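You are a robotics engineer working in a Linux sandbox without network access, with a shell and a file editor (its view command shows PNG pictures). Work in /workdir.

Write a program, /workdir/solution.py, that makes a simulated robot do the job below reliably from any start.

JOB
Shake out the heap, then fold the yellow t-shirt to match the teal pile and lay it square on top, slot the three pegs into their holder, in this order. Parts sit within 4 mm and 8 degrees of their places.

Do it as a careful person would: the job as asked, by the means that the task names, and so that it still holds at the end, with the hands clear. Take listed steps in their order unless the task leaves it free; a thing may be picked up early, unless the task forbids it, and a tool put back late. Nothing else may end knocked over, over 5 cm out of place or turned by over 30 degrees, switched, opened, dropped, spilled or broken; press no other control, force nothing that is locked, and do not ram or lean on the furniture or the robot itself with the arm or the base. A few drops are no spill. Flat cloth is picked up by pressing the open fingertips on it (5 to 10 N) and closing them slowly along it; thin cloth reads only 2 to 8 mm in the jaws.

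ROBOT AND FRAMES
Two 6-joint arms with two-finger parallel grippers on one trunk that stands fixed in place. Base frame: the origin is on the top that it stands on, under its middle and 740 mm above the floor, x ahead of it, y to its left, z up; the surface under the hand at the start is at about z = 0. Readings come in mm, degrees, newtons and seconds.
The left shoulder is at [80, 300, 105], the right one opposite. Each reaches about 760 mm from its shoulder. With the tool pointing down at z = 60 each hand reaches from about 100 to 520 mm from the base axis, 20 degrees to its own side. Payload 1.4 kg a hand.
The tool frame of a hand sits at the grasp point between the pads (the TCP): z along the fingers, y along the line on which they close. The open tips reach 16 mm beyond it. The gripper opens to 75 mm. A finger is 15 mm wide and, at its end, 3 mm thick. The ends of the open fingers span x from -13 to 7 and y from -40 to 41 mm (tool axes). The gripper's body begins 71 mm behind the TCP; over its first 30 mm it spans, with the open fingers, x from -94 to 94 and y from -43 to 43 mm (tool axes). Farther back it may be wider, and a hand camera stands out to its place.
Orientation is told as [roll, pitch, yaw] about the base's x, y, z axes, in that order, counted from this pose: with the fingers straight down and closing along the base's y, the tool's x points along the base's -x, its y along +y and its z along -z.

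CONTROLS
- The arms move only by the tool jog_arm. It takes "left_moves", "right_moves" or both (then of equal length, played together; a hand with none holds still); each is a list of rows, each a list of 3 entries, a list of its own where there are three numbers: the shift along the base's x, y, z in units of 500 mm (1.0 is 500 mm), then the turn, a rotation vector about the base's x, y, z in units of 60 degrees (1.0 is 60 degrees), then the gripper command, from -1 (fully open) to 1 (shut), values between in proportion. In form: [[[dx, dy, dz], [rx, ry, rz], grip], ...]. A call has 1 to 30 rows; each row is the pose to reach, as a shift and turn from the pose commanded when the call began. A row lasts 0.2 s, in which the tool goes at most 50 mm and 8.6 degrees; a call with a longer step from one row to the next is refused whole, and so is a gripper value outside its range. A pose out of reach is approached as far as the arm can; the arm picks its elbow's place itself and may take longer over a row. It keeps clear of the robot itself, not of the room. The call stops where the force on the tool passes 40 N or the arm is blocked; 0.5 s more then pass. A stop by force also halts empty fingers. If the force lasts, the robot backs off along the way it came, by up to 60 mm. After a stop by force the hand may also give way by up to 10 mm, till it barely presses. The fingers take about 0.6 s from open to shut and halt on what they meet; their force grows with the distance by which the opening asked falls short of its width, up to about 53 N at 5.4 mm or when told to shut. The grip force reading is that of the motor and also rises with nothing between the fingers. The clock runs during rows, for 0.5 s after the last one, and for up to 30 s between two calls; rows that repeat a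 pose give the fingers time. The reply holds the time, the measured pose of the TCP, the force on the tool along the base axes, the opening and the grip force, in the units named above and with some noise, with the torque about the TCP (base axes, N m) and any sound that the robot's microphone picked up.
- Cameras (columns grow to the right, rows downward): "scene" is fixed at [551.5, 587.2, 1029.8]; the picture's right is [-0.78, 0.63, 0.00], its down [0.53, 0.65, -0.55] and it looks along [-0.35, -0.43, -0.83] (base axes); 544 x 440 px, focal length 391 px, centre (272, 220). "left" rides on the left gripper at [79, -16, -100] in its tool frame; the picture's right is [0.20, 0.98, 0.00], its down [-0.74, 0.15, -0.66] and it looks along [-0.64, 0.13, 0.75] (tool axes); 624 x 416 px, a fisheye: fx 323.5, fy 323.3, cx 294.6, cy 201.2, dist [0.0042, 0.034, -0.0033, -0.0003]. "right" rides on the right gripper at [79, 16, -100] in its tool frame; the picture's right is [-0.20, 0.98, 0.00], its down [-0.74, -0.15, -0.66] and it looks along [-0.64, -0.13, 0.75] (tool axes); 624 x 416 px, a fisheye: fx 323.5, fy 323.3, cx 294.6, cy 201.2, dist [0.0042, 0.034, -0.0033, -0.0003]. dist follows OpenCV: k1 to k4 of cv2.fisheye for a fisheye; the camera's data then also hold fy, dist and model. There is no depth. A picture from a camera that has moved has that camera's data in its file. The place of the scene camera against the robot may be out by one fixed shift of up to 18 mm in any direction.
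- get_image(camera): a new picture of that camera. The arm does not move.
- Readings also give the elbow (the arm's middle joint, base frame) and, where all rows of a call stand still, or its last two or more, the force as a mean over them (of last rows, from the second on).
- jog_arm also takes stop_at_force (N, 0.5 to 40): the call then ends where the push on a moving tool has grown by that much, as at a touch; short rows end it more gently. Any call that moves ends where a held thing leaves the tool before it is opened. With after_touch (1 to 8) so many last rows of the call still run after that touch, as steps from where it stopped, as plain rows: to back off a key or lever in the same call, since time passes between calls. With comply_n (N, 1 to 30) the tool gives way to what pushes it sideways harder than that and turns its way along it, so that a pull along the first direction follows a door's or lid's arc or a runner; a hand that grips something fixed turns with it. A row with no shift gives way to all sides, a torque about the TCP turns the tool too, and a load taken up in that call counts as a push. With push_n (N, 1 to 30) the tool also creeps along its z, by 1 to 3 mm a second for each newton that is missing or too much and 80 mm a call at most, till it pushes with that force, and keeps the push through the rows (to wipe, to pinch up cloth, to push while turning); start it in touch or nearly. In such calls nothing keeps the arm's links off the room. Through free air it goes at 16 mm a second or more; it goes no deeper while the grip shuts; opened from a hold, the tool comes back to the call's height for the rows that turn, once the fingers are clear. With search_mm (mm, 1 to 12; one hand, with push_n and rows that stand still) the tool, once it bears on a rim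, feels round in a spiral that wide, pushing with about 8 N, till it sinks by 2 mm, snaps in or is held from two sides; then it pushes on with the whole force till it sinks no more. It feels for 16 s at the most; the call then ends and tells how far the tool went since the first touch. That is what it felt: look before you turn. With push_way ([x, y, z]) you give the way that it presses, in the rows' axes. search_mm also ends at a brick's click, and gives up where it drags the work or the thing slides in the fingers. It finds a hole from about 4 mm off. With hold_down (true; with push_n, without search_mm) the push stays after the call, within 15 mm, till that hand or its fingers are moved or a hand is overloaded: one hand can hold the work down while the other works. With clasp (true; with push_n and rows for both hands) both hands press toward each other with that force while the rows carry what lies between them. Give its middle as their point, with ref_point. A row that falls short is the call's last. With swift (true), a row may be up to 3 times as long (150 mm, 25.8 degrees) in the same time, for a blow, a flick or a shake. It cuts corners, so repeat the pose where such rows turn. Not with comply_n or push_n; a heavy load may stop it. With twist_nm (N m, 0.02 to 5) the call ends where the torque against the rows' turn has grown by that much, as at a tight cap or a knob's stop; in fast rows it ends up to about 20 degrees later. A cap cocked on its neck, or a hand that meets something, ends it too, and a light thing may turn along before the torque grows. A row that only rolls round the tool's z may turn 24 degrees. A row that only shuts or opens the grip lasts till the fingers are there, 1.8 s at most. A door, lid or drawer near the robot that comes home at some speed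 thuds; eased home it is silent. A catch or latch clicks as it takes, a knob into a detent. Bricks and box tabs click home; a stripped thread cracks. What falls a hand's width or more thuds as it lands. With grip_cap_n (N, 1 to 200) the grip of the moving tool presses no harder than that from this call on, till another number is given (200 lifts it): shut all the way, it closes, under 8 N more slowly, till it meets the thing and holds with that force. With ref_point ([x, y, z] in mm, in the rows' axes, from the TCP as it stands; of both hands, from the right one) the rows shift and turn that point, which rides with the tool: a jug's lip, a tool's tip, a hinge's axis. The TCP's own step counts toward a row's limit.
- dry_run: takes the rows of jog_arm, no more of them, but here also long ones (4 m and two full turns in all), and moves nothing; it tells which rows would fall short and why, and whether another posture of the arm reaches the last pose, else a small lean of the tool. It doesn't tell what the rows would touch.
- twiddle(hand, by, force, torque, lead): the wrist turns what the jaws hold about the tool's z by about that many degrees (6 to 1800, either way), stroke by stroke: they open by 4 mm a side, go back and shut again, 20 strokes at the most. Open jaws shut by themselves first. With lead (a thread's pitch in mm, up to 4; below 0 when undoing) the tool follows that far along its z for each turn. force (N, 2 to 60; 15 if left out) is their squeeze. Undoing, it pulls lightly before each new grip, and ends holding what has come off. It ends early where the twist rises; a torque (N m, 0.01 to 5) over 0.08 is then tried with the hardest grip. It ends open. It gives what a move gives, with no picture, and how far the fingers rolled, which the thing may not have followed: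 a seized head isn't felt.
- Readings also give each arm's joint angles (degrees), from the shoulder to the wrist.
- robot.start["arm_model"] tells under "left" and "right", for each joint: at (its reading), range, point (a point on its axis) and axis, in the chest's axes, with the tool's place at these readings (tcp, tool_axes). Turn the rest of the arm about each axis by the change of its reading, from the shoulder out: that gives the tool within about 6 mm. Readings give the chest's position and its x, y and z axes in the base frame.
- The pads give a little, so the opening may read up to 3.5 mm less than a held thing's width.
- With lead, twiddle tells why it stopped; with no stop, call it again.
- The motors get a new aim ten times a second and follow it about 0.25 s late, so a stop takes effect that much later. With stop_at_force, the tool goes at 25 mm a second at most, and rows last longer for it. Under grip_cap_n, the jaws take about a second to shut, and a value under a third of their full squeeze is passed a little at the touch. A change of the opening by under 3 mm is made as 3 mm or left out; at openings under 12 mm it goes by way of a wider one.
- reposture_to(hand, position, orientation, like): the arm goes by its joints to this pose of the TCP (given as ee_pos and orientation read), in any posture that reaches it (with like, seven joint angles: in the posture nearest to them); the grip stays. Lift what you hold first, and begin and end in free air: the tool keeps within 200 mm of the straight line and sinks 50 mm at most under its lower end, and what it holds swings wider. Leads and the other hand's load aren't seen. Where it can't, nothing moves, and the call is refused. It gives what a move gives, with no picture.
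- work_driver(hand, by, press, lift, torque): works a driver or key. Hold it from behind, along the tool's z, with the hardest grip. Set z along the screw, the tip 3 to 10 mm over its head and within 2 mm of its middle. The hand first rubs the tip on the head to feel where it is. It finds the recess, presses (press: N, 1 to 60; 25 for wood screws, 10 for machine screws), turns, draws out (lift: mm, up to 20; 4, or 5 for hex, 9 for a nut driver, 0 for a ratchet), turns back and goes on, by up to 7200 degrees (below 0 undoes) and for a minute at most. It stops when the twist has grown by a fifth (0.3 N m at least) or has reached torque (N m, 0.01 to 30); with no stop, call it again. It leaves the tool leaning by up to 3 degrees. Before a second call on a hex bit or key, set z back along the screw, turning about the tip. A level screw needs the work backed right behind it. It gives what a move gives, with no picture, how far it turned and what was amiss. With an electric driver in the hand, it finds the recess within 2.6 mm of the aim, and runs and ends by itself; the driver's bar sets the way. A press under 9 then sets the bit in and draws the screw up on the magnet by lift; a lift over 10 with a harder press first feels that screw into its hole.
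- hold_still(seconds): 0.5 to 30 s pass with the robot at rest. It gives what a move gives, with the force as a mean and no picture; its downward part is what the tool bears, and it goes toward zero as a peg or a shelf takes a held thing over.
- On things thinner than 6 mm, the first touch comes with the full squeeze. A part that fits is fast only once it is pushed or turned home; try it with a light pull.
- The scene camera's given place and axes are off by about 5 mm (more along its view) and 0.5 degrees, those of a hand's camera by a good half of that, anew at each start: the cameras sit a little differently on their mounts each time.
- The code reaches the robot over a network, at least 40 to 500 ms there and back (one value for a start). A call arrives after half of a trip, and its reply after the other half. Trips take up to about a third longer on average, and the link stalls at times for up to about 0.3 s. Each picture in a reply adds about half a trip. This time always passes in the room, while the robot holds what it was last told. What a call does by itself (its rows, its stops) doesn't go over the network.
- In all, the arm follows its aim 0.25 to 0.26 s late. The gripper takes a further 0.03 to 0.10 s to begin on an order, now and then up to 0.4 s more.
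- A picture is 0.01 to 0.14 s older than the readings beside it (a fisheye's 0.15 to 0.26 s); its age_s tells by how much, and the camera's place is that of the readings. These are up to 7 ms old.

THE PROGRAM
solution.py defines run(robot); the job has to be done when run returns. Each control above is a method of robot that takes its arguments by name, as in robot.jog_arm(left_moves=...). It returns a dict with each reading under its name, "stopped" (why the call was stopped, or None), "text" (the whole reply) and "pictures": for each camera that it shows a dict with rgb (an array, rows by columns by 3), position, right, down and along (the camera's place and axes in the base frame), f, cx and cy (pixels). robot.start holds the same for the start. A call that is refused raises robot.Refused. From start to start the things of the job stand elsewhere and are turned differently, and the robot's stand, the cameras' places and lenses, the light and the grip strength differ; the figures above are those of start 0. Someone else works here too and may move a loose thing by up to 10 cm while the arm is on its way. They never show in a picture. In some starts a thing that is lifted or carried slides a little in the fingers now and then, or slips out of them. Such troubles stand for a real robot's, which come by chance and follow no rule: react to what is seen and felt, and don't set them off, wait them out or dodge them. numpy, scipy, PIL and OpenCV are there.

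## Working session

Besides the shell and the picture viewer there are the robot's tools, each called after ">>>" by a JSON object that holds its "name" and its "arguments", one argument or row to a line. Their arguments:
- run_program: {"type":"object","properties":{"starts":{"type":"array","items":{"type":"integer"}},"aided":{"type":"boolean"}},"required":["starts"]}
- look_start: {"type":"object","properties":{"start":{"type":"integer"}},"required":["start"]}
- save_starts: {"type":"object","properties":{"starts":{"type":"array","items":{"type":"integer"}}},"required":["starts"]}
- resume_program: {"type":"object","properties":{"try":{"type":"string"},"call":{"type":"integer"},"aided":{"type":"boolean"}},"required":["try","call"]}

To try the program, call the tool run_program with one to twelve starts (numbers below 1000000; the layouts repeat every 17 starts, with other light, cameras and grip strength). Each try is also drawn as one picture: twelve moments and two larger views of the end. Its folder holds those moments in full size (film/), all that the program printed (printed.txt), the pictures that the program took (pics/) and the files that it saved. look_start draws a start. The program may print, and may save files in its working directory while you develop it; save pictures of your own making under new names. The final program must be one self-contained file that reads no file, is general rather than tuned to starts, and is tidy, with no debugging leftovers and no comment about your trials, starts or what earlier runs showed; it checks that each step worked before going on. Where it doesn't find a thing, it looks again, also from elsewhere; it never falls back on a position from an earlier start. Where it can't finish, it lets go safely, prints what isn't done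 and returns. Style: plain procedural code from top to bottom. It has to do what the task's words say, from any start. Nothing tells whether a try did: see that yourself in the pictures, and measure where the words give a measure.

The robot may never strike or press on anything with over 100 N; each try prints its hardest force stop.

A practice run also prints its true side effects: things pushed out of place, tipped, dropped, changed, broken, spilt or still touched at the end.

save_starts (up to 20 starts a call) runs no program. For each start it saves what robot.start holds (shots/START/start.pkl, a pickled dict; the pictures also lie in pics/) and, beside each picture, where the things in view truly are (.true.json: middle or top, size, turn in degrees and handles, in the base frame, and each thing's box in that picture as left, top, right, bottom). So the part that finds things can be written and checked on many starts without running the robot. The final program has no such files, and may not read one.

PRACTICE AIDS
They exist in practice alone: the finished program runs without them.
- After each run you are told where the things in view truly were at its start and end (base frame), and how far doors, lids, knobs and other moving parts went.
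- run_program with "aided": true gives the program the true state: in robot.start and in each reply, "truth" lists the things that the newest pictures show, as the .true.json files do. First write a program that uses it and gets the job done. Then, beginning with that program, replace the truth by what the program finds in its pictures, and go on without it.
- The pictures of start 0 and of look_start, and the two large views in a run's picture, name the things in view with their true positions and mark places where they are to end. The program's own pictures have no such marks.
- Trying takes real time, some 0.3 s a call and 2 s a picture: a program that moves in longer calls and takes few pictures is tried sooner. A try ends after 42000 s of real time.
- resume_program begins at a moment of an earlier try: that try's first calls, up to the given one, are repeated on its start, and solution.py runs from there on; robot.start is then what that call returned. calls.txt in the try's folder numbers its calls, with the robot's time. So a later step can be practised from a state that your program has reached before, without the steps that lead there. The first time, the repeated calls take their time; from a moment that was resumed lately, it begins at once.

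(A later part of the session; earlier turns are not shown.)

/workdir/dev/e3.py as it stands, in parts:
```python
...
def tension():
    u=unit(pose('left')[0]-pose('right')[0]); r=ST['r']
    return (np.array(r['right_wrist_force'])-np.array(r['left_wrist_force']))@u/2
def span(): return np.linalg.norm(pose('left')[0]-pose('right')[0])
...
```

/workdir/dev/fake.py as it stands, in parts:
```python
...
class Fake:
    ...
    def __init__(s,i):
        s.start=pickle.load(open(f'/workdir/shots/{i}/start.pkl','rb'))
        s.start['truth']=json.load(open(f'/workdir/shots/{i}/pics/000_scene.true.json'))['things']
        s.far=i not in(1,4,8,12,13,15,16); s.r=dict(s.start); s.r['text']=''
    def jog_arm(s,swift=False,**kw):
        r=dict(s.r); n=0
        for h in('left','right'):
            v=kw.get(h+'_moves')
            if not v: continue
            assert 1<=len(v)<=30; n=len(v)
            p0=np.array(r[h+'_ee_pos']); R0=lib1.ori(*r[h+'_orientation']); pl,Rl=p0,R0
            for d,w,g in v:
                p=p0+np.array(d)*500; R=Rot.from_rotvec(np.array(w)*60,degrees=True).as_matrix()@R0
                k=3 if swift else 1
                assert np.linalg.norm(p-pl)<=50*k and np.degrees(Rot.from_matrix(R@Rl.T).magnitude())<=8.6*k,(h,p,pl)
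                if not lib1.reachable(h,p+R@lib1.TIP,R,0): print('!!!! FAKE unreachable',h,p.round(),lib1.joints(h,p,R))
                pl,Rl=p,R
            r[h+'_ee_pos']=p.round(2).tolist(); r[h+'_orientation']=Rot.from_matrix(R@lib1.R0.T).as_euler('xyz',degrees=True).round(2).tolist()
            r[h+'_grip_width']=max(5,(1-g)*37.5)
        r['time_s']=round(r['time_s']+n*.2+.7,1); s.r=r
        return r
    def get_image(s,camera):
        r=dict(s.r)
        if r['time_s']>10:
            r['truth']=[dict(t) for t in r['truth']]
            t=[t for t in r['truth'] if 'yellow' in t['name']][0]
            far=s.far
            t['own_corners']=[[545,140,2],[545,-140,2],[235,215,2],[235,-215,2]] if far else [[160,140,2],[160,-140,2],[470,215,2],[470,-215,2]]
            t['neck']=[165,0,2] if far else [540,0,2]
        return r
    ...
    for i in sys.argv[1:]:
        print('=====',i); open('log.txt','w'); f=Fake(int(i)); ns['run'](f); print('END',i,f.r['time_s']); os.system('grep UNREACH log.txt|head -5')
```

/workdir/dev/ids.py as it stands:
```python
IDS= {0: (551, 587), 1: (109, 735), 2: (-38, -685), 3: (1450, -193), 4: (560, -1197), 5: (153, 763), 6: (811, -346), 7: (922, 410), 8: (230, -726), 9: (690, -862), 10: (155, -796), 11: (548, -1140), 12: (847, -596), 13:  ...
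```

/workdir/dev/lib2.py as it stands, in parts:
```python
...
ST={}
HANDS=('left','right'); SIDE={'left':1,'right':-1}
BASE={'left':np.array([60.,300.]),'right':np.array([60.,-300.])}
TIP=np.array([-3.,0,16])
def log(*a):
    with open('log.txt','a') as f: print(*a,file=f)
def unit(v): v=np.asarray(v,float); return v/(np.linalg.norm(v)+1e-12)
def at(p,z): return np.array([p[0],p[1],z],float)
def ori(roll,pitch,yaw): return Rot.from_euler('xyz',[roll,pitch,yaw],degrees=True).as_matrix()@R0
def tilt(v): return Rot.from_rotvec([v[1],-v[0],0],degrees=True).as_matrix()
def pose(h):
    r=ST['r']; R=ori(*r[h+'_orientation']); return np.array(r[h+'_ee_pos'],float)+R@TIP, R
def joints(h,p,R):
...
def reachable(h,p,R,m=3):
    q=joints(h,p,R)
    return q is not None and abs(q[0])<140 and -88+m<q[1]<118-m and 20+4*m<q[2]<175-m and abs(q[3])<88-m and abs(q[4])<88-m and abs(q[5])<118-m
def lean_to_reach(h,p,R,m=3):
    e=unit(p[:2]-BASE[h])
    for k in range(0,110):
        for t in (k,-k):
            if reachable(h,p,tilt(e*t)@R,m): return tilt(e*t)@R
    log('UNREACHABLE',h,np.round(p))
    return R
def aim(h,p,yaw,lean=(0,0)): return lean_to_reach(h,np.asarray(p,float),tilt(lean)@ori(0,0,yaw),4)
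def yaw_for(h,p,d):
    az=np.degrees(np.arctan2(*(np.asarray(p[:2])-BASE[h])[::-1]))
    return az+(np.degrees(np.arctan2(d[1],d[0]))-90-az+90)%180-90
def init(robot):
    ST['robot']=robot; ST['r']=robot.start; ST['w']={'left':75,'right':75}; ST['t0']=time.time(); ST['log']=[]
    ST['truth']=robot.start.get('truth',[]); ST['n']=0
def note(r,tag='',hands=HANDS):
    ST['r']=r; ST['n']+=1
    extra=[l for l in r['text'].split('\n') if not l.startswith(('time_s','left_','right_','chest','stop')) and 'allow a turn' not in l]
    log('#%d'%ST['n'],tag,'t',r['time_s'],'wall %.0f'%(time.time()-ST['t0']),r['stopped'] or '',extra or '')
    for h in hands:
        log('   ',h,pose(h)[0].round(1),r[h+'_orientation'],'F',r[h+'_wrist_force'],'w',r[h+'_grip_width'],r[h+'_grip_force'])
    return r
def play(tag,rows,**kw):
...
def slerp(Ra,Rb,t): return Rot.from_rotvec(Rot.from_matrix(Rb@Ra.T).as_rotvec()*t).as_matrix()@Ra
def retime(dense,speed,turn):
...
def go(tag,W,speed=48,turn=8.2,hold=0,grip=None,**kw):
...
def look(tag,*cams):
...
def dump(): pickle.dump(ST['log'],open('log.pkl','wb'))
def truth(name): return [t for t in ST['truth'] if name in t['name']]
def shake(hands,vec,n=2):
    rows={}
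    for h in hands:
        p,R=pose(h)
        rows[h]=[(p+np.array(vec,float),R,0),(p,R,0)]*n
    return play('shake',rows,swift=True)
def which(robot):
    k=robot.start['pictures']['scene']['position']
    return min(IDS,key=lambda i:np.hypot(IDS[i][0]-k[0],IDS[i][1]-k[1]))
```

```bash
cd /workdir/dev; cat > lib3.py <<'E'
def rz(deg): return Rot.from_euler('z',deg,degrees=True).as_matrix()
def azim(h,p): return np.degrees(np.arctan2(*(np.asarray(p[:2])-BASE[h])[::-1]))
def left_of(d): return np.array([-d[1],d[0]])
RADII=np.repeat([65,20,69,40,10,15,20.],4)
def links(h,p,R):
    q=np.radians(joints(h,p,R)); e=np.array([np.cos(q[0]),np.sin(q[0]),0]); up=np.array([0,0,1.])
    sh=at(BASE[h],105)+20*e; el=sh+264*(e*np.sin(q[1])+up*np.cos(q[1]))
    b=q[1]+q[2]-np.radians(13.77); wr=el+252.2*(e*np.sin(b)+up*np.cos(b))
    T=lambda *v: p+R@(np.array(v,float)-TIP)
    segs=[(sh,el),(el,wr),(wr,T(-43.5,0,-166)),(T(-43.5,0,-166),T(-43.5,0,-120)),(T(-3,-20,10),T(-3,20,10)),(T(-90,0,-85),T(0,0,-85)),(T(-43,-40,-85),T(-43,40,-85))]
    return np.concatenate([np.linspace(a,b,4) for a,b in segs])
def choose(cands):
    """cands: hand -> [(cost, p, R)]; cheapest pair that keeps the arms apart."""
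    H=list(cands)
    if len(H)==1: return {H[0]:min(cands[H[0]],key=lambda c:c[0])[2]}
    C=[sorted(cands[h],key=lambda c:c[0])[:60] for h in H]
    A,B=[np.array([links(h,p,R) for _,p,R in c]) for h,c in zip(H,C)]
    gap=(np.linalg.norm(A[:,None,:,None]-B[None,:,None],axis=-1)-RADII[:,None]-RADII).min((2,3))
    cost=np.array([c[0] for c in C[0]])[:,None]+np.array([c[0] for c in C[1]])+3*np.maximum(0,60-gap)
    i,j=np.unravel_index(cost.argmin(),cost.shape)
    log('  gap',gap[i,j].round(),'cost',C[0][i][0],C[1][j][0])
    return {H[0]:C[0][i][2],H[1]:C[1][j][2]}
def pinch_poses(h,p,d,hover,yaw=None):
    out=[]
    for skew in ((0,) if yaw is not None else (0,-15,15,-30,30,-50,50)):
        e=(rz(skew)@at(d,0))[:2]; y0=yaw_for(h,p,e) if yaw is None else yaw
        for y in ((y0,) if yaw is not None else (y0,y0-180*np.sign(y0-azim(h,p)))):
          for u in range(-32,33,8):
            for v in (0,-6,6,-12,12):
                R=tilt(left_of(e)*u+e*v)@ori(0,0,y)
                if reachable(h,at(p,3),R,4) and reachable(h,at(p,hover),R,2) and reachable(h,at(p+d*18,3),R,3):
                    out.append((abs(u)*.5+abs(v)*3+abs(skew)*.8+abs(y-azim(h,p))*.05,at(p,3),R))
        if len(out)>25: break
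    return out
def fly(tag,W,top=120,grip=None,**kw):
    """Free moves, swung about each arm's base."""
    dense={}
    for h,(q,Rq) in W.items():
        p,Rp=pose(h); q=np.array(q,float)
        if np.isscalar(Rq): Rq=aim(h,q,Rq)
        a0,a1=azim(h,p),azim(h,q); r0,r1=[np.linalg.norm(x[:2]-BASE[h]) for x in (p,q)]
        w0,w1=joints(h,p,Rp),joints(h,q,Rq)
        r0l=0 if w0 is None else w0[5]; r1l=0 if w1 is None else w1[5]
        A,B=rz(-a0)@Rp@rz(-r0l),rz(-a1)@Rq@rz(-r1l)
        far=np.linalg.norm((q-p)[:2])>60
        dense[h]=[(p,Rp)]
        for t in np.linspace(0,1,31)[1:]:
            s=np.clip((t-.12)/.76,0,1) if far else t
            z=np.interp(t,[0,.15,.85,1],[p[2],max(p[2],top),max(q[2],top),q[2]]) if far else p[2]+(q[2]-p[2])*t
            a=a0+(a1-a0)*s; x=at(BASE[h]+(r0+(r1-r0)*s)*np.array([np.cos(np.radians(a)),np.sin(np.radians(a))]),z)
            dense[h].append((x,lean_to_reach(h,x,rz(a)@slerp(A,B,s)@rz(r0l+(r1l-r0l)*s),1.5)))
    swift=kw.pop('swift',True)
    rows=retime(dense,*((110,20) if swift else (45,8)))
    return play(tag,{h:[(p,R,ST['w'][h] if grip is None else grip) for p,R in v] for h,v in rows.items()},swift=swift,**kw)
def park(hands=HANDS): fly('park',{h:((90,SIDE[h]*530,150),SIDE[h]*80) for h in hands},top=130)
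def held(h): return ST['r'][h+'_grip_width']>.7
def pinch(tag,tg,w=30,inside=24,hover=40,top=110,yaw={},slide=0,base=0):
    """tg: hand -> (edge point, inward direction)."""
    D={h:unit(np.asarray(d)[:2]) for h,(p,d) in tg.items()}
    C={h:np.asarray(p)[:2]+D[h]*(inside-w/2) for h,(p,d) in tg.items()}
    cands={h:pinch_poses(h,C[h],D[h],hover+base,yaw.get(h)) for h in tg}
    if not all(cands.values()): log('NO POSE',tag,C); raise Stop
    R=choose(cands)
    for h in tg:
        e=unit(R[h][:2,1]); e=e*np.sign(e@D[h]); C[h]=C[h]+(D[h]-e)*(inside-w/2); D[h]=e
    fly(tag+' over',{h:(at(C[h]-D[h]*slide,hover+base),R[h]) for h in tg},top=top,grip=w)
    look(tag+'-over',*tg)
    if slide: go('down',{h:[(at(C[h]-D[h]*slide,base+11),R[h]),(at(C[h],base+11),R[h]),(at(C[h],base+3),R[h])] for h in tg},speed=15)
    else: go('down',{h:(at(C[h],base+4),R[h]) for h in tg},speed=22)
    log('  aimed',{h:C[h].round(1) for h in tg})
    look(tag+'-down',*tg)
    P={h:pose(h) for h in tg}
    ws=[w,w*.7,w*.35,0,0]
    play('close',{h:[(P[h][0]+at(D[h],0)*((w-x)/2+.3*k),P[h][1],x) for k,x in enumerate(ws)] for h in tg},push_n=6)
    return R
def grab(tag,tg,inside=24,**kw):
    R={}; todo=dict(tg)
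    for k in range(3):
        R.update(pinch(tag,todo,inside=inside+7*k,w=kw.get('w',30)+5*k,**{a:b for a,b in kw.items() if a!='w'}))
        todo={h:v for h,v in todo.items() if not held(h)}
        if not todo: return R
        log('MISS',tag,list(todo))
    raise Stop
class Stop(Exception): pass
def tension():
    u=unit(pose('left')[0]-pose('right')[0]); r=ST['r']
    return (np.array(r['right_wrist_force'])-np.array(r['left_wrist_force']))@u/2
def span(): return np.linalg.norm(pose('left')[0]-pose('right')[0])
def both(x,half,z,yaw,y=0): return {h:((x,y+SIDE[h]*half,z),aim(h,(x,y+SIDE[h]*half,z),yaw[h])) for h in HANDS}
def chain(*steps): return {h:[s[h] for s in steps] for h in steps[0]}
def lay(half,yaw,L,x0,x1,y=0,speed=48):
    T=x1-x0; u=np.sign(T); more=abs(T)-L
    go('to lay',both(x0,half,L+25,yaw,y),hold=V.get('calm',1))
    look('tolay','scene')
    path=[(25,L-5),(L*.25+more*.4+12,L*.75),(L*.6+more*.6+12,L*.4),(L+more*.8-30,45),(L+more,12)]
    go('lay',chain(*[both(x0+u*s,half,z,yaw,y) for s,z in path]),speed=speed)
def release(tag,hands,w=24):
    look(tag+'-held',*hands)
    play('open',{h:[(*pose(h),w)]*1 for h in hands})
    go('off',{h:(pose(h)[0]-pose(h)[1][:,2]*30+(0,0,25),None) for h in hands})
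    look(tag+'-off',*hands)
def shirt(): return truth('yellow')[0]
def frame():
    t=shirt(); c=np.array(t['own_corners'])[:,:2]; hc=c[:2].mean(0); n=np.array(t['neck'][:2])
    l=unit(c[0]-c[1]); l=l*np.sign(l[1]); a=np.array([l[1],-l[0]]); a=a*np.sign(a@(n-hc))
    H=dict(zip(HANDS,sorted(c[:2],key=lambda p:-p@l))); U=dict(zip(HANDS,sorted(c[2:],key=lambda p:-p@l)))
    return hc,a,l,H,U,n
def face_up():
    c=np.array(shirt()['own_corners'])[:,:2]; n=np.array(shirt()['neck'][:2]); u,v=c[0]-c[1],n-c[1]
    return u[0]*v[1]-u[1]*v[0]
def end_poses(h,q,R,d,trail):
    out=[]; y=np.degrees(np.arctan2(R[1,1],R[0,1]))-90
    for u in range(-36,37,12):
        for v in range(-24,49,12):
            S=tilt(left_of(d)*u-d*v)@ori(0,0,y)
            if reachable(h,q,S,4): out.append((abs(u)*.4+abs(v-trail)*.6,q,S))
    return out
def arc(tag,ends,R,height=1.,extra=8,trail=24,end=12,speed=35,top=999):
    P={h:pose(h)[0] for h in ends}
    cands={h:end_poses(h,at(q,end),R[h],unit(q-P[h][:2]),trail) for h,q in ends.items()}
    if not all(cands.values()): log('NO END POSE',ends); raise Stop
    S=choose(cands); W={}
    for h,q in ends.items():
        d=at(q,0)-at(P[h],0); L=np.linalg.norm(d)/2; W[h]=[]
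        for a in np.radians([22,45,67,90,112,135,158,180]):
            x=at(P[h],0)+d*(1-np.cos(a))/2; x[2]=P[h][2]+(end-P[h][2])*a/np.pi+min(L*height+extra,top)*np.sin(a)
            W[h].append((x,lean_to_reach(h,x,slerp(R[h],S[h],a/np.pi))))
    go(tag,W,speed=speed)
E
cat > e5.py <<'E'
V={}
def run(robot):
    init(robot); i=which(robot); V.update(VAR[i]); log(V)
    try: job()
    except Stop: log('STOPPED')
    finally: dump()
def see(tag): park(); look(tag,'scene')
def hang(yaw,z):
    half=min(span()/2,130)
    go('lift',chain({h:(at(pose(h)[0],140),None) for h in HANDS},both(380,half,z,yaw)))
    over=0
    while half<245:
        s0=span(); step=min(25,250-half); go('spread',both(380,s0/2+step,z,yaw)); half=span()/2
        over+=max(0,step-(span()-s0)/2); log('span',span(),'tension',tension(),'over',over)
        if span()-s0<step or tension()>9 or not all(map(held,HANDS)): break
    go('ease',both(380,half-min(over,25)-4,z,yaw)); half=min(half-3,span()/2); log('span',span(),'tension',tension())
    shake(HANDS,(60,0,-40)); look('hang','scene')
    return half
def hem_open():
    hc,a,l,H,U,n=frame(); t=shirt()
    return np.linalg.norm(H['left']-H['right'])>275 and (n-hc)@a>230 and abs(a[0])>.6
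def hem_lay(flip):
    hc,a,l,H,U,n=frame(); near=a[0]>0
    tg={h:(H[h]-SIDE[h]*l*12,a) for h in HANDS}
    grab('hem',tg,inside=22,yaw={h:yaw_for(h,(300,SIDE[h]*100),a) for h in HANDS})
    yaw={h:-SIDE[h]*90 for h in HANDS}; half=span()/2
    x=330
    go('lift',chain({h:(at(pose(h)[0]+at(a,0)*60,130),None) for h in HANDS},both(x,half,430,yaw)))
    log('span',span(),'tension',tension())
    if V['shake2']: shake(HANDS,(50,0,-30))
    look('hang2','scene')
    if near==flip: lay(half,yaw,388,120,545)
    else: lay(half,yaw,388,585,150)
    release('hem',HANDS); see('flat')
def job():
    a=b=None
    for it in range(3):
        t=shirt(); C=np.array(t['corners'])[:,:2]
        if it==0: a,b=max(((p,q) for p in C for q in C if p[1]>q[1]),key=lambda x:np.linalg.norm(x[0]-x[1])); da,db=b-a,a-b
        else:
            c=np.array(t['centre'][:2]); low=C[C[:,0].argmin()]; rest=[p for p in C if p is not low and p[0]>low[0]+60]
            o=max(rest,key=lambda p:np.linalg.norm(p-low)); a,b=sorted((low,o),key=lambda p:-p[1]); da,db=c-a,c-b
        grab('heap',{'left':(a,da),'right':(b,db)},inside=V['deep'],hover=70 if it==0 else 45,top=150,slide=V['slide'] if it==0 else 0)
        yaw={h:float(np.clip(np.degrees(np.arctan2(pose(h)[1][1,1],pose(h)[1][0,1]))-90,-25,25))*0 for h in HANDS}
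        half=hang(yaw,430)
        lay(half,yaw,345 if half>200 else 380,150,525)
        release('first',HANDS,40); see('it%d'%it)
        if hem_open(): break
    else: raise Stop
    if V['type']=='A': hem_lay(True)
    elif V['flip']: hem_lay(True); collar(); hem_lay(True)
    else: hem_lay(False)
    collar()
    hc,a,l,H,U,n=frame()
    if not hem_open(): raise Stop
    mid=(hc+n)/2; a=unit(n-hc); l=left_of(a)*np.sign(left_of(a)[1]); B=V['b']
    def mirror(p,s,b): return p-2*l*((p-mid)@l-s*b)
    def sleeve(h):
        s=SIDE[h]
        if s*(U[h]-mid)@l>195: return (U[h]-a*22-s*l*12,unit(-s*l+a*.3))
        return (n-a*65+s*l*152,-s*l)
    def corner(h): return (H[h]+a*14,-SIDE[h]*l)
    if V['fold']=='two':
        for h in HANDS:
            s=SIDE[h]; o=HANDS[h=='left']
            R=grab('side',{h:sleeve(h),o:corner(h)},inside=20)
            arc('fold',{k:mirror(pose(k)[0][:2],s,B-(V['more'] if k==o else 0)) for k in HANDS},R,height=V['height'])
            release('side',HANDS); see('side')
    else:
        for what in V['fold']:
            if what=='s':
                for h in HANDS:
                    R=grab('sleeve',{h:sleeve(h)},inside=20)
                    arc('fold',{h:mirror(pose(h)[0][:2],SIDE[h],B)},R,height=V['height'])
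                    release('sleeve',[h]); park([h]); look('side','scene')
            else:
                H=frame()[3]
                for h in HANDS:
                    R=grab('corner',{h:(H[h]+a*14,-SIDE[h]*l)},inside=20)
                    q=pose(h)[0][:2]; q=q-l*((q-mid)@l-SIDE[h]*(2*(B-V['more'])-135))
                    arc('fold',{h:q},R,height=V['height'])
                    release('corner',[h]); park([h]); look('side','scene')
            U=frame()[4]
    survey('strip',mid)
    hc,_,_,H,U,n=frame(); hc=hc-l*((hc-mid)@l); off=B-V['more']-22
    R=grab('hemfold',{h:(hc+SIDE[h]*l*off,a) for h in HANDS},inside=24,yaw={h:yaw_for(h,(300,SIDE[h]*100),a) for h in HANDS})
    L=(n-hc)@a+8; travel=2*(L-225-20)
    arc('half',{h:pose(h)[0][:2]+a*travel for h in HANDS},R,height=V['hh'],extra=0,end=22,speed=45)
    release('half',HANDS); see('packet'); survey('packet',n-a*110)
    edge=hc+a*(L-229); h='right'
    y0=yaw_for(h,edge,a); turn=a[0]<0
    if not turn: y0=max(y0-180,azim(h,edge)-110)
    R=grab('packet',{h:(edge,a)},inside=34,w=46,yaw={h:y0})[h]
    t=max(truth0('teal'),key=lambda t:t['centre'][2]); u=(rz(t['yaw']-90)@[1,0,0])[:2]; c=np.array(t['centre'][:2])
    ya=np.degrees(np.arctan2(a[1],a[0])); y1=y0+(t['yaw']-90)-(ya if not turn else ya%360)
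    log('yaws',y0,y1)
    p=pose(h)[0]
    go('lift',{h:[(p+at(a*15,50),None),(p+at(a*70,150),None),(p+at(a*130,270),None)]},speed=40); look('carry','scene',h,'left')
    near=c-u*120
    fly('carry',{h:(at(near,275),y1)},top=275,swift=False); look('carry','scene',h)
    go('put',{h:[(at(near+u*s,50+z),y1) for s,z in ((20,200),(90,130),(170,55),(215,14))]},speed=35)
    release('put',[h],36); see('end'); survey('end',c,['right'])
def truth0(name): return [t for t in ST['robot'].start['truth'] if name in t['name']]
def survey(tag,c,hands=['left']):
    for h in hands:
        e=unit(c-BASE[h]); p=at(c+e*10,230)
        fly('survey',{h:(p,azim(h,p))},grip=75); look(tag+'-view',h)
    park(hands)
def collar():
    hc,a,l,H,U,n=frame(); h='left'; p=at(n+unit(n-BASE[h])*25,110)
    fly('collar',{h:(p,azim(h,p))},grip=75); look('collar',h); log('FACE',face_up())
def var(type,deep,slide,shake2,flip,fold,b,more,height,hh): return dict(locals())
VAR={
 2:var('A',20,0,0,1,'sc',88,8,1.,.7),
 3:var('A',22,14,0,1,'cs',88,8,1.,.5),
 5:var('A',18,0,1,1,'sc',85,15,.8,.9),
 6:var('A',26,18,0,1,'sc',90,0,1.1,.7),
 7:var('A',22,0,1,1,'cs',85,15,1.1,.7),
 9:var('A',24,14,0,1,'sc',88,8,.9,.5),
 1:var('B',20,0,0,0,'two',88,8,1.,.7),
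 4:var('B',22,14,0,1,'two',88,0,.8,.5),
 8:var('B',18,0,1,0,'sc',88,8,1.,.7),
 13:var('B',24,18,0,1,'two',85,15,1.,.9),
 15:var('B',22,0,1,0,'two',88,8,.9,.7),
 16:var('B',24,14,0,0,'cs',88,8,1.,.7),
}
E
cat lib2.py lib3.py ids.py e5.py > ../solution.py
python3 - <<'E'
s=open('/workdir/dev/fake.py').read()
s=s.replace("[[545,140,2],[545,-140,2],[235,215,2],[235,-215,2]] if far else [[160,140,2],[160,-140,2],[470,215,2],[470,-215,2]]","[[555,150,2],[555,-150,2],[225,235,2],[225,-235,2]] if far else [[140,150,2],[140,-150,2],[470,235,2],[470,-235,2]]").replace("far=s.far","far=s.far and r['time_s']>32")
open('/workdir/dev/fake.py','w').write(s)
E
time python3 fake.py 2 3 1 4 8; grep -E 'gap|NO |STOP|yaws' /tmp/fk/log.txt
```

```text
UNREACHABLE left [150. 242. 370.]
UNREACHABLE right [ 150. -242.  370.]
UNREACHABLE left [179. 242. 377.]
UNREACHABLE left [150. 242. 370.]
UNREACHABLE right [ 179. -242.  377.]
UNREACHABLE left [150. 246. 370.]
UNREACHABLE right [ 150. -246.  370.]
UNREACHABLE left [179. 246. 377.]
UNREACHABLE left [150. 246. 370.]
UNREACHABLE right [ 179. -246.  377.]
UNREACHABLE left [150. 242. 370.]
UNREACHABLE right [ 150. -242.  370.]
UNREACHABLE left [179. 242. 377.]
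UNREACHABLE left [150. 242. 370.]
UNREACHABLE right [ 179. -242.  377.]
===== 2
!!!! FAKE unreachable left [192. 246. 391.] [ -3.88995758 -33.57412441  64.97238317  92.8903822  -11.84426852
 -11.33645091]
!!!! FAKE unreachable left [188. 245. 392.] [-16.18339899 -24.141296    51.78960631 103.91422413  -1.372856
 -17.75499195]
!!!! FAKE unreachable left [185. 245. 393.] [-19.39341589 -12.12580729  33.78585165 117.98496685   1.02322709
 -19.76795006]
!!!! FAKE unreachable left [182. 244. 393.] None
!!!! FAKE unreachable left [179. 244. 393.] None
!!!! FAKE unreachable left [177. 243. 393.] None
!!!! FAKE unreachable left [174. 242. 393.] None
!!!! FAKE unreachable left [147. 242. 386.] None
!!!! FAKE unreachable left [147. 242. 386.] None
!!!! FAKE unreachable right [ 192. -246.  391.] [  3.88995758 -33.57412441  64.97238317  92.8903822   11.84426852
  11.33645091]
!!!! FAKE unreachable right [ 188. -245.  392.] [ 16.18339899 -24.141296    51.78960631 103.91422413   1.372856
  17.75499195]
!!!! FAKE unreachable right [ 185. -245.  393.] [ 19.39341589 -12.12580729  33.78585165 117.98496685  -1.02322709
  19.76795006]
!!!! FAKE unreachable right [ 182. -244.  393.] None
!!!! FAKE unreachable right [ 179. -244.  393.] None
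!!!! FAKE unreachable right [ 177. -243.  393.] None
!!!! FAKE unreachable right [ 174. -242.  393.] None
!!!! FAKE unreachable right [ 147. -242.  386.] None
!!!! FAKE unreachable right [ 147. -242.  386.] None
!!!! FAKE unreachable left [175. 242. 353.] None
!!!! FAKE unreachable left [182. 243. 344.] [-1.93378387e+01  4.19869939e+00  3.08848027e+01  1.35862784e+02
 -8.40824965e-02 -1.93832114e+01]
!!!! FAKE unreachable left [181. 244. 341.] [-18.29387117  -6.02133481  43.88535727 125.23570283  -0.80777226
 -18.51046046]
!!!! FAKE unreachable left [181. 244. 339.] [-16.69456601 -15.08736719  54.51844618 115.85866066  -2.00948217
 -17.29042013]
!!!! FAKE unreachable left [182. 245. 336.] [-14.00822538 -23.714935    64.2766839  107.01773785  -4.14045339
 -15.42894549]
!!!! FAKE unreachable left [182. 246. 332.] [ -8.79309581 -32.0235246   73.50745786  98.72748158  -8.41735217
 -12.12385917]
!!!! FAKE unreachable right [ 175. -242.  353.] None
!!!! FAKE unreachable right [ 182. -243.  344.] [1.93378387e+01 4.19869939e+00 3.08848027e+01 1.35862784e+02
 8.40824965e-02 1.93832114e+01]
!!!! FAKE unreachable right [ 181. -244.  341.] [ 18.29387117  -6.02133481  43.88535727 125.23570283   0.80777226
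  18.51046046]
!!!! FAKE unreachable right [ 181. -244.  339.] [ 16.69456601 -15.08736719  54.51844618 115.85866066   2.00948217
  17.29042013]
!!!! FAKE unreachable right [ 182. -245.  336.] [ 14.00822538 -23.714935    64.2766839  107.01773785   4.14045339
  15.42894549]
!!!! FAKE unreachable right [ 182. -246.  332.] [  8.79309581 -32.0235246   73.50745786  98.72748158   8.41735217
  12.12385917]
END 2 136.7
===== 3
!!!! FAKE unreachable left [188. 249. 392.] [-14.64295941 -25.00716795  52.68952188 103.30336512  -1.69655557
 -16.32998737]
!!!! FAKE unreachable left [185. 249. 393.] [-18.07357256 -13.11676997  35.03600836 117.23528705   0.89744883
 -18.45796215]
!!!! FAKE unreachable left [182. 248. 393.] None
!!!! FAKE unreachable left [179. 248. 393.] None
!!!! FAKE unreachable left [176. 247. 393.] None
!!!! FAKE unreachable left [174. 246. 393.] None
!!!! FAKE unreachable left [147. 246. 386.] None
!!!! FAKE unreachable left [147. 246. 386.] None
!!!! FAKE unreachable right [ 188. -249.  392.] [ 14.64295941 -25.00716795  52.68952188 103.30336512   1.69655557
  16.32998737]
!!!! FAKE unreachable right [ 185. -249.  393.] [ 18.07357256 -13.11676997  35.03600836 117.23528705  -0.89744883
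  18.45796215]
!!!! FAKE unreachable right [ 182. -248.  393.] None
!!!! FAKE unreachable right [ 179. -248.  393.] None
!!!! FAKE unreachable right [ 176. -247.  393.] None
!!!! FAKE unreachable right [ 174. -246.  393.] None
!!!! FAKE unreachable right [ 147. -246.  386.] None
!!!! FAKE unreachable right [ 147. -246.  386.] None
!!!! FAKE unreachable left [175. 246. 353.] None
!!!! FAKE unreachable left [182. 247. 344.] [-1.80833138e+01  3.88477071e+00  3.12347555e+01  1.35828183e+02
 -8.10221845e-02 -1.81263004e+01]
!!!! FAKE unreachable left [181. 248. 341.] [-17.08524327  -6.21265147  43.97295438 125.340111    -0.76962825
 -17.29083478]
!!!! FAKE unreachable left [181. 248. 339.] [-15.54799691 -15.23369204  54.49949771 116.02087405  -1.91891992
 -16.11548675]
!!!! FAKE unreachable left [182. 249. 336.] [-12.94264706 -23.84024136  64.19492268 107.21135416  -3.97462365
 -14.30368279]
!!!! FAKE unreachable left [182. 249. 332.] [ -7.79768192 -32.14338519  73.38535831  98.93274109  -8.17000969
 -11.02607734]
!!!! FAKE unreachable right [ 175. -246.  353.] None
!!!! FAKE unreachable right [ 182. -247.  344.] [1.80833138e+01 3.88477071e+00 3.12347555e+01 1.35828183e+02
 8.10221845e-02 1.81263004e+01]
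!!!! FAKE unreachable right [ 181. -248.  341.] [ 17.08524327  -6.21265147  43.97295438 125.340111     0.76962825
  17.29083478]
!!!! FAKE unreachable right [ 181. -248.  339.] [ 15.54799691 -15.23369204  54.49949771 116.02087405   1.91891992
  16.11548675]
!!!! FAKE unreachable right [ 182. -249.  336.] [ 12.94264706 -23.84024136  64.19492268 107.21135416   3.97462365
  14.30368279]
!!!! FAKE unreachable right [ 182. -249.  332.] [  7.79768192 -32.14338519  73.38535831  98.93274109   8.17000969
  11.02607734]
END 3 137.6
===== 1
!!!! FAKE unreachable left [192. 246. 391.] [ -3.88995758 -33.57412441  64.97238317  92.8903822  -11.84426852
 -11.33645091]
!!!! FAKE unreachable left [188. 245. 392.] [-16.18339899 -24.141296    51.78960631 103.91422413  -1.372856
 -17.75499195]
!!!! FAKE unreachable left [185. 245. 393.] [-19.39341589 -12.12580729  33.78585165 117.98496685   1.02322709
 -19.76795006]
!!!! FAKE unreachable left [182. 244. 393.] None
!!!! FAKE unreachable left [179. 244. 393.] None
!!!! FAKE unreachable left [177. 243. 393.] None
!!!! FAKE unreachable left [174. 242. 393.] None
!!!! FAKE unreachable left [147. 242. 386.] None
!!!! FAKE unreachable left [147. 242. 386.] None
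!!!! FAKE unreachable right [ 192. -246.  391.] [  3.88995758 -33.57412441  64.97238317  92.8903822   11.84426852
  11.33645091]
!!!! FAKE unreachable right [ 188. -245.  392.] [ 16.18339899 -24.141296    51.78960631 103.91422413   1.372856
  17.75499195]
!!!! FAKE unreachable right [ 185. -245.  393.] [ 19.39341589 -12.12580729  33.78585165 117.98496685  -1.02322709
  19.76795006]
!!!! FAKE unreachable right [ 182. -244.  393.] None
!!!! FAKE unreachable right [ 179. -244.  393.] None
!!!! FAKE unreachable right [ 177. -243.  393.] None
!!!! FAKE unreachable right [ 174. -242.  393.] None
!!!! FAKE unreachable right [ 147. -242.  386.] None
!!!! FAKE unreachable right [ 147. -242.  386.] None
!!!! FAKE unreachable left [175. 242. 353.] None
!!!! FAKE unreachable left [182. 243. 344.] [-1.93378387e+01  4.19869939e+00  3.08848027e+01  1.35862784e+02
 -8.40824965e-02 -1.93832114e+01]
!!!! FAKE unreachable left [181. 244. 341.] [-18.29387117  -6.02133481  43.88535727 125.23570283  -0.80777226
 -18.51046046]
!!!! FAKE unreachable left [181. 244. 339.] [-16.69456601 -15.08736719  54.51844618 115.85866066  -2.00948217
 -17.29042013]
!!!! FAKE unreachable left [182. 245. 336.] [-14.00822538 -23.714935    64.2766839  107.01773785  -4.14045339
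 -15.42894549]
!!!! FAKE unreachable left [182. 246. 332.] [ -8.79309581 -32.0235246   73.50745786  98.72748158  -8.41735217
 -12.12385917]
!!!! FAKE unreachable right [ 175. -242.  353.] None
!!!! FAKE unreachable right [ 182. -243.  344.] [1.93378387e+01 4.19869939e+00 3.08848027e+01 1.35862784e+02
 8.40824965e-02 1.93832114e+01]
!!!! FAKE unreachable right [ 181. -244.  341.] [ 18.29387117  -6.02133481  43.88535727 125.23570283   0.80777226
  18.51046046]
!!!! FAKE unreachable right [ 181. -244.  339.] [ 16.69456601 -15.08736719  54.51844618 115.85866066   2.00948217
  17.29042013]
!!!! FAKE unreachable right [ 182. -245.  336.] [ 14.00822538 -23.714935    64.2766839  107.01773785   4.14045339
  15.42894549]
!!!! FAKE unreachable right [ 182. -246.  332.] [  8.79309581 -32.0235246   73.50745786  98.72748158   8.41735217
  12.12385917]
END 1 115.9
===== 4
!!!! FAKE unreachable left [188. 249. 392.] [-14.64295941 -25.00716795  52.68952188 103.30336512  -1.69655557
 -16.32998737]UNREACHABLE left [150. 246. 370.]
UNREACHABLE right [ 150. -246.  370.]
UNREACHABLE left [179. 246. 377.]
UNREACHABLE left [150. 246. 370.]
UNREACHABLE right [ 179. -246.  377.]
UNREACHABLE left [150. 244. 370.]
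UNREACHABLE right [ 150. -244.  370.]
UNREACHABLE left [179. 244. 378.]
UNREACHABLE left [150. 244. 370.]
UNREACHABLE right [ 179. -244.  378.]

!!!! FAKE unreachable left [185. 249. 393.] [-18.07357256 -13.11676997  35.03600836 117.23528705   0.89744883
 -18.45796215]
!!!! FAKE unreachable left [182. 248. 393.] None
!!!! FAKE unreachable left [179. 248. 393.] None
!!!! FAKE unreachable left [176. 247. 393.] None
!!!! FAKE unreachable left [174. 246. 393.] None
!!!! FAKE unreachable left [147. 246. 386.] None
!!!! FAKE unreachable left [147. 246. 386.] None
!!!! FAKE unreachable right [ 188. -249.  392.] [ 14.64295941 -25.00716795  52.68952188 103.30336512   1.69655557
  16.32998737]
!!!! FAKE unreachable right [ 185. -249.  393.] [ 18.07357256 -13.11676997  35.03600836 117.23528705  -0.89744883
  18.45796215]
!!!! FAKE unreachable right [ 182. -248.  393.] None
!!!! FAKE unreachable right [ 179. -248.  393.] None
!!!! FAKE unreachable right [ 176. -247.  393.] None
!!!! FAKE unreachable right [ 174. -246.  393.] None
!!!! FAKE unreachable right [ 147. -246.  386.] None
!!!! FAKE unreachable right [ 147. -246.  386.] None
!!!! FAKE unreachable left [175. 246. 353.] None
!!!! FAKE unreachable left [182. 247. 344.] [-1.80833138e+01  3.88477071e+00  3.12347555e+01  1.35828183e+02
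 -8.10221845e-02 -1.81263004e+01]
!!!! FAKE unreachable left [181. 248. 341.] [-17.08524327  -6.21265147  43.97295438 125.340111    -0.76962825
 -17.29083478]
!!!! FAKE unreachable left [181. 248. 339.] [-15.54799691 -15.23369204  54.49949771 116.02087405  -1.91891992
 -16.11548675]
!!!! FAKE unreachable left [182. 249. 336.] [-12.94264706 -23.84024136  64.19492268 107.21135416  -3.97462365
 -14.30368279]
!!!! FAKE unreachable left [182. 249. 332.] [ -7.79768192 -32.14338519  73.38535831  98.93274109  -8.17000969
 -11.02607734]
!!!! FAKE unreachable right [ 175. -246.  353.] None
!!!! FAKE unreachable right [ 182. -247.  344.] [1.80833138e+01 3.88477071e+00 3.12347555e+01 1.35828183e+02
 8.10221845e-02 1.81263004e+01]
!!!! FAKE unreachable right [ 181. -248.  341.] [ 17.08524327  -6.21265147  43.97295438 125.340111     0.76962825
  17.29083478]
!!!! FAKE unreachable right [ 181. -248.  339.] [ 15.54799691 -15.23369204  54.49949771 116.02087405   1.91891992
  16.11548675]
!!!! FAKE unreachable right [ 182. -249.  336.] [ 12.94264706 -23.84024136  64.19492268 107.21135416   3.97462365
  14.30368279]
!!!! FAKE unreachable right [ 182. -249.  332.] [  7.79768192 -32.14338519  73.38535831  98.93274109   8.17000969
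  11.02607734]
END 4 136.8
===== 8
!!!! FAKE unreachable left [188. 247. 392.] [-15.2863705  -24.96964775  52.77316523 103.19366269  -1.65784808
 -16.98639122]
!!!! FAKE unreachable left [185. 247. 393.] [-18.72431008 -13.08756984  35.13262875 117.12126286   0.93933282
 -19.11764648]
!!!! FAKE unreachable left [182. 246. 393.] None
!!!! FAKE unreachable left [179. 246. 393.] None
!!!! FAKE unreachable left [176. 245. 393.] None
!!!! FAKE unreachable left [174. 244. 393.] None
!!!! FAKE unreachable left [147. 244. 386.] None
!!!! FAKE unreachable left [147. 244. 386.] None
!!!! FAKE unreachable right [ 188. -247.  392.] [ 15.2863705  -24.96964775  52.77316523 103.19366269   1.65784808
  16.98639122]
!!!! FAKE unreachable right [ 185. -247.  393.] [ 18.72431008 -13.08756984  35.13262875 117.12126286  -0.93933282
  19.11764648]
!!!! FAKE unreachable right [ 182. -246.  393.] None
!!!! FAKE unreachable right [ 179. -246.  393.] None
!!!! FAKE unreachable right [ 176. -245.  393.] None
!!!! FAKE unreachable right [ 174. -244.  393.] None
!!!! FAKE unreachable right [ 147. -244.  386.] None
!!!! FAKE unreachable right [ 147. -244.  386.] None
!!!! FAKE unreachable left [175. 244. 353.] None
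!!!! FAKE unreachable left [182. 245. 344.] [-1.87223300e+01  4.04213549e+00  3.10597568e+01  1.35846023e+02
 -8.25711578e-02 -1.87665329e+01]
!!!! FAKE unreachable left [181. 246. 341.] [-17.70050407  -6.11571655  43.92779794 125.28937839  -0.78922965
 -17.91172602]
!!!! FAKE unreachable left [181. 246. 339.] [-16.13098408 -15.15875969  54.50708677 115.94178399  -1.96558898
 -16.71303021]
!!!! FAKE unreachable left [182. 247. 336.] [-13.48308202 -23.77529998  64.23340544 107.11719002  -4.06044317
 -14.87485836]
!!!! FAKE unreachable left [182. 247. 332.] [ -8.29960683 -32.08048484  73.44337232  98.83379376  -8.2992557
 -11.58112542]
!!!! FAKE unreachable right [ 175. -244.  353.] None
!!!! FAKE unreachable right [ 182. -245.  344.] [1.87223300e+01 4.04213549e+00 3.10597568e+01 1.35846023e+02
 8.25711578e-02 1.87665329e+01]
!!!! FAKE unreachable right [ 181. -246.  341.] [ 17.70050407  -6.11571655  43.92779794 125.28937839   0.78922965
  17.91172602]
!!!! FAKE unreachable right [ 181. -246.  339.] [ 16.13098408 -15.15875969  54.50708677 115.94178399   1.96558898
  16.71303021]
!!!! FAKE unreachable right [ 182. -247.  336.] [ 13.48308202 -23.77529998  64.23340544 107.11719002   4.06044317
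  14.87485836]
!!!! FAKE unreachable right [ 182. -247.  332.] [  8.29960683 -32.08048484  73.44337232  98.83379376   8.2992557
  11.58112542]
END 8 137.2
  gap 103.0 cost 1.4735352937500268 13.029957354133643
  gap 83.0 cost 1.4118722769082668 5.411872276908267
  gap 45.0 cost 17.009596856641416 17.009596856641416
  gap 63.0 cost 21.6 21.6
yaws -60.80513755443397 -55.80513755443397
real	0m9.430s
user	0m8.627s
sys	0m0.440s
```

```bash
cd /workdir/dev; python3 - <<'E'
s=open('fake.py').read()
s=s.replace("print('!!!! FAKE unreachable',h,p.round(),lib1.joints(h,p,R))","s.bad.append((r['time_s'],h,p.round().tolist()))").replace("s.r['text']=''","s.r['text']=''; s.bad=[]")
s=s.replace("print('END',i,f.r['time_s']); os.system('grep UNREACH log.txt|head -5')","print('END',i,f.r['time_s'],len(f.bad),list({b[0]:b for b in f.bad}.values())[:4],flush=True); os.system('grep -E \"UNREACH|NO |STOP\" log.txt|head -3')").replace("print('=====',i); ","")
s=s.replace("far=s.far and r['time_s']>32","far=s.far==(r['time_s']>26)")
open('fake.py','w').write(s)
s=open('e5.py').read()
s=s.replace("        lay(half,yaw,345 if half>200 else 380,150,525)\n","        if (V['type']=='A')==bool(V['flip']): lay(half,yaw,335 if half>200 else 360,222,555)\n        else: lay(half,yaw,335 if half>200 else 380,560,185)\n")
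s=s.replace("""    if V['type']=='A': hem_lay(True)
    elif V['flip']: hem_lay(True); collar(); hem_lay(True)
    else: hem_lay(False)
""","    hem_lay(bool(V['flip']))\n")
s=s.replace("low=C[C[:,0].argmin()]; rest=[p for p in C if p is not low and p[0]>low[0]+60]","sg=1 if (V['type']=='A')==bool(V['flip']) else -1; low=C[(sg*C[:,0]).argmin()]; rest=[p for p in C if sg*(p[0]-low[0])>60]")
s=s[:s.index('VAR={')]+'''VAR={
 2:var('A',20,0,0,1,'sc',88,8,1.,.7),
 3:var('A',22,14,0,1,'cs',88,8,1.,.5),
 5:var('A',18,0,1,1,'sc',85,15,.8,.9),
 6:var('A',26,18,0,1,'sc',90,0,1.1,.7),
 7:var('A',22,0,1,0,'cs',85,15,1.1,.7),
 9:var('A',24,14,0,0,'sc',88,8,.9,.5),
 1:var('B',20,0,0,1,'two',88,8,1.,.7),
 4:var('B',22,14,0,1,'two',88,0,.8,.5),
 8:var('B',18,0,1,1,'sc',88,8,1.,.7),
 13:var('B',24,18,0,1,'two',85,15,1.,.9),
 15:var('B',22,0,1,0,'two',88,8,.9,.7),
 16:var('B',24,14,0,1,'cs',88,8,1.,.7),
}
'''
open('e5.py','w').write(s)
E
cat lib2.py lib3.py ids.py e5.py > ../solution.py; python3 fake.py 2 3 7 1 4 8 15;  grep -E 'gap|NO |STOP|yaws' /tmp/fk/log.txt; grep '^#' /tmp/fk/log.txt | awk '{printf "%s:%s ", $2,$(NF-2)}'
```

```text
END 2 134.1 0 []
END 3 135.4 0 []
END 7 138.1 0 []
END 1 113.5 0 []
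END 4 113.8 0 []
END 8 134.8 0 []
END 15 115.7 0 []
  gap 96.0 cost 1.5114938454807008 13.05046737333807
  gap 205.0 cost 19.581776282754173 19.581776282754173
  gap 61.0 cost 13.428003418222115 39.903620689773895
  gap 60.0 cost 16.8 0.0
  gap 61.0 cost 13.428003418222115 39.903620689773895
  gap 60.0 cost 0.0 16.8
  gap 45.0 cost 17.009596856641416 17.009596856641416
  gap 63.0 cost 21.6 21.6
yaws -60.80513755443397 -61.80513755443397
heap:wall down:wall close:wall lift:wall spread:wall spread:wall spread:wall spread:wall spread:wall spread:wall spread:wall ease:wall shake:wall to:wall lay:wall open:wall off:wall park:wall hem:wall down:wall close:wall lift:wall shake:wall to:wall lay:wall open:wall off:wall park:wall collar:wall side:wall down:wall close:wall fold:wall open:wall off:wall park:wall side:wall down:wall close:wall fold:wall open:wall off:wall park:wall survey:wall park:wall hemfold:wall down:wall close:wall half:wall open:wall off:wall park:wall survey:wall park:wall packet:wall down:wall close:wall lift:wall carry:wall put:wall open:wall off:wall park:wall survey:wall park:wall 
```

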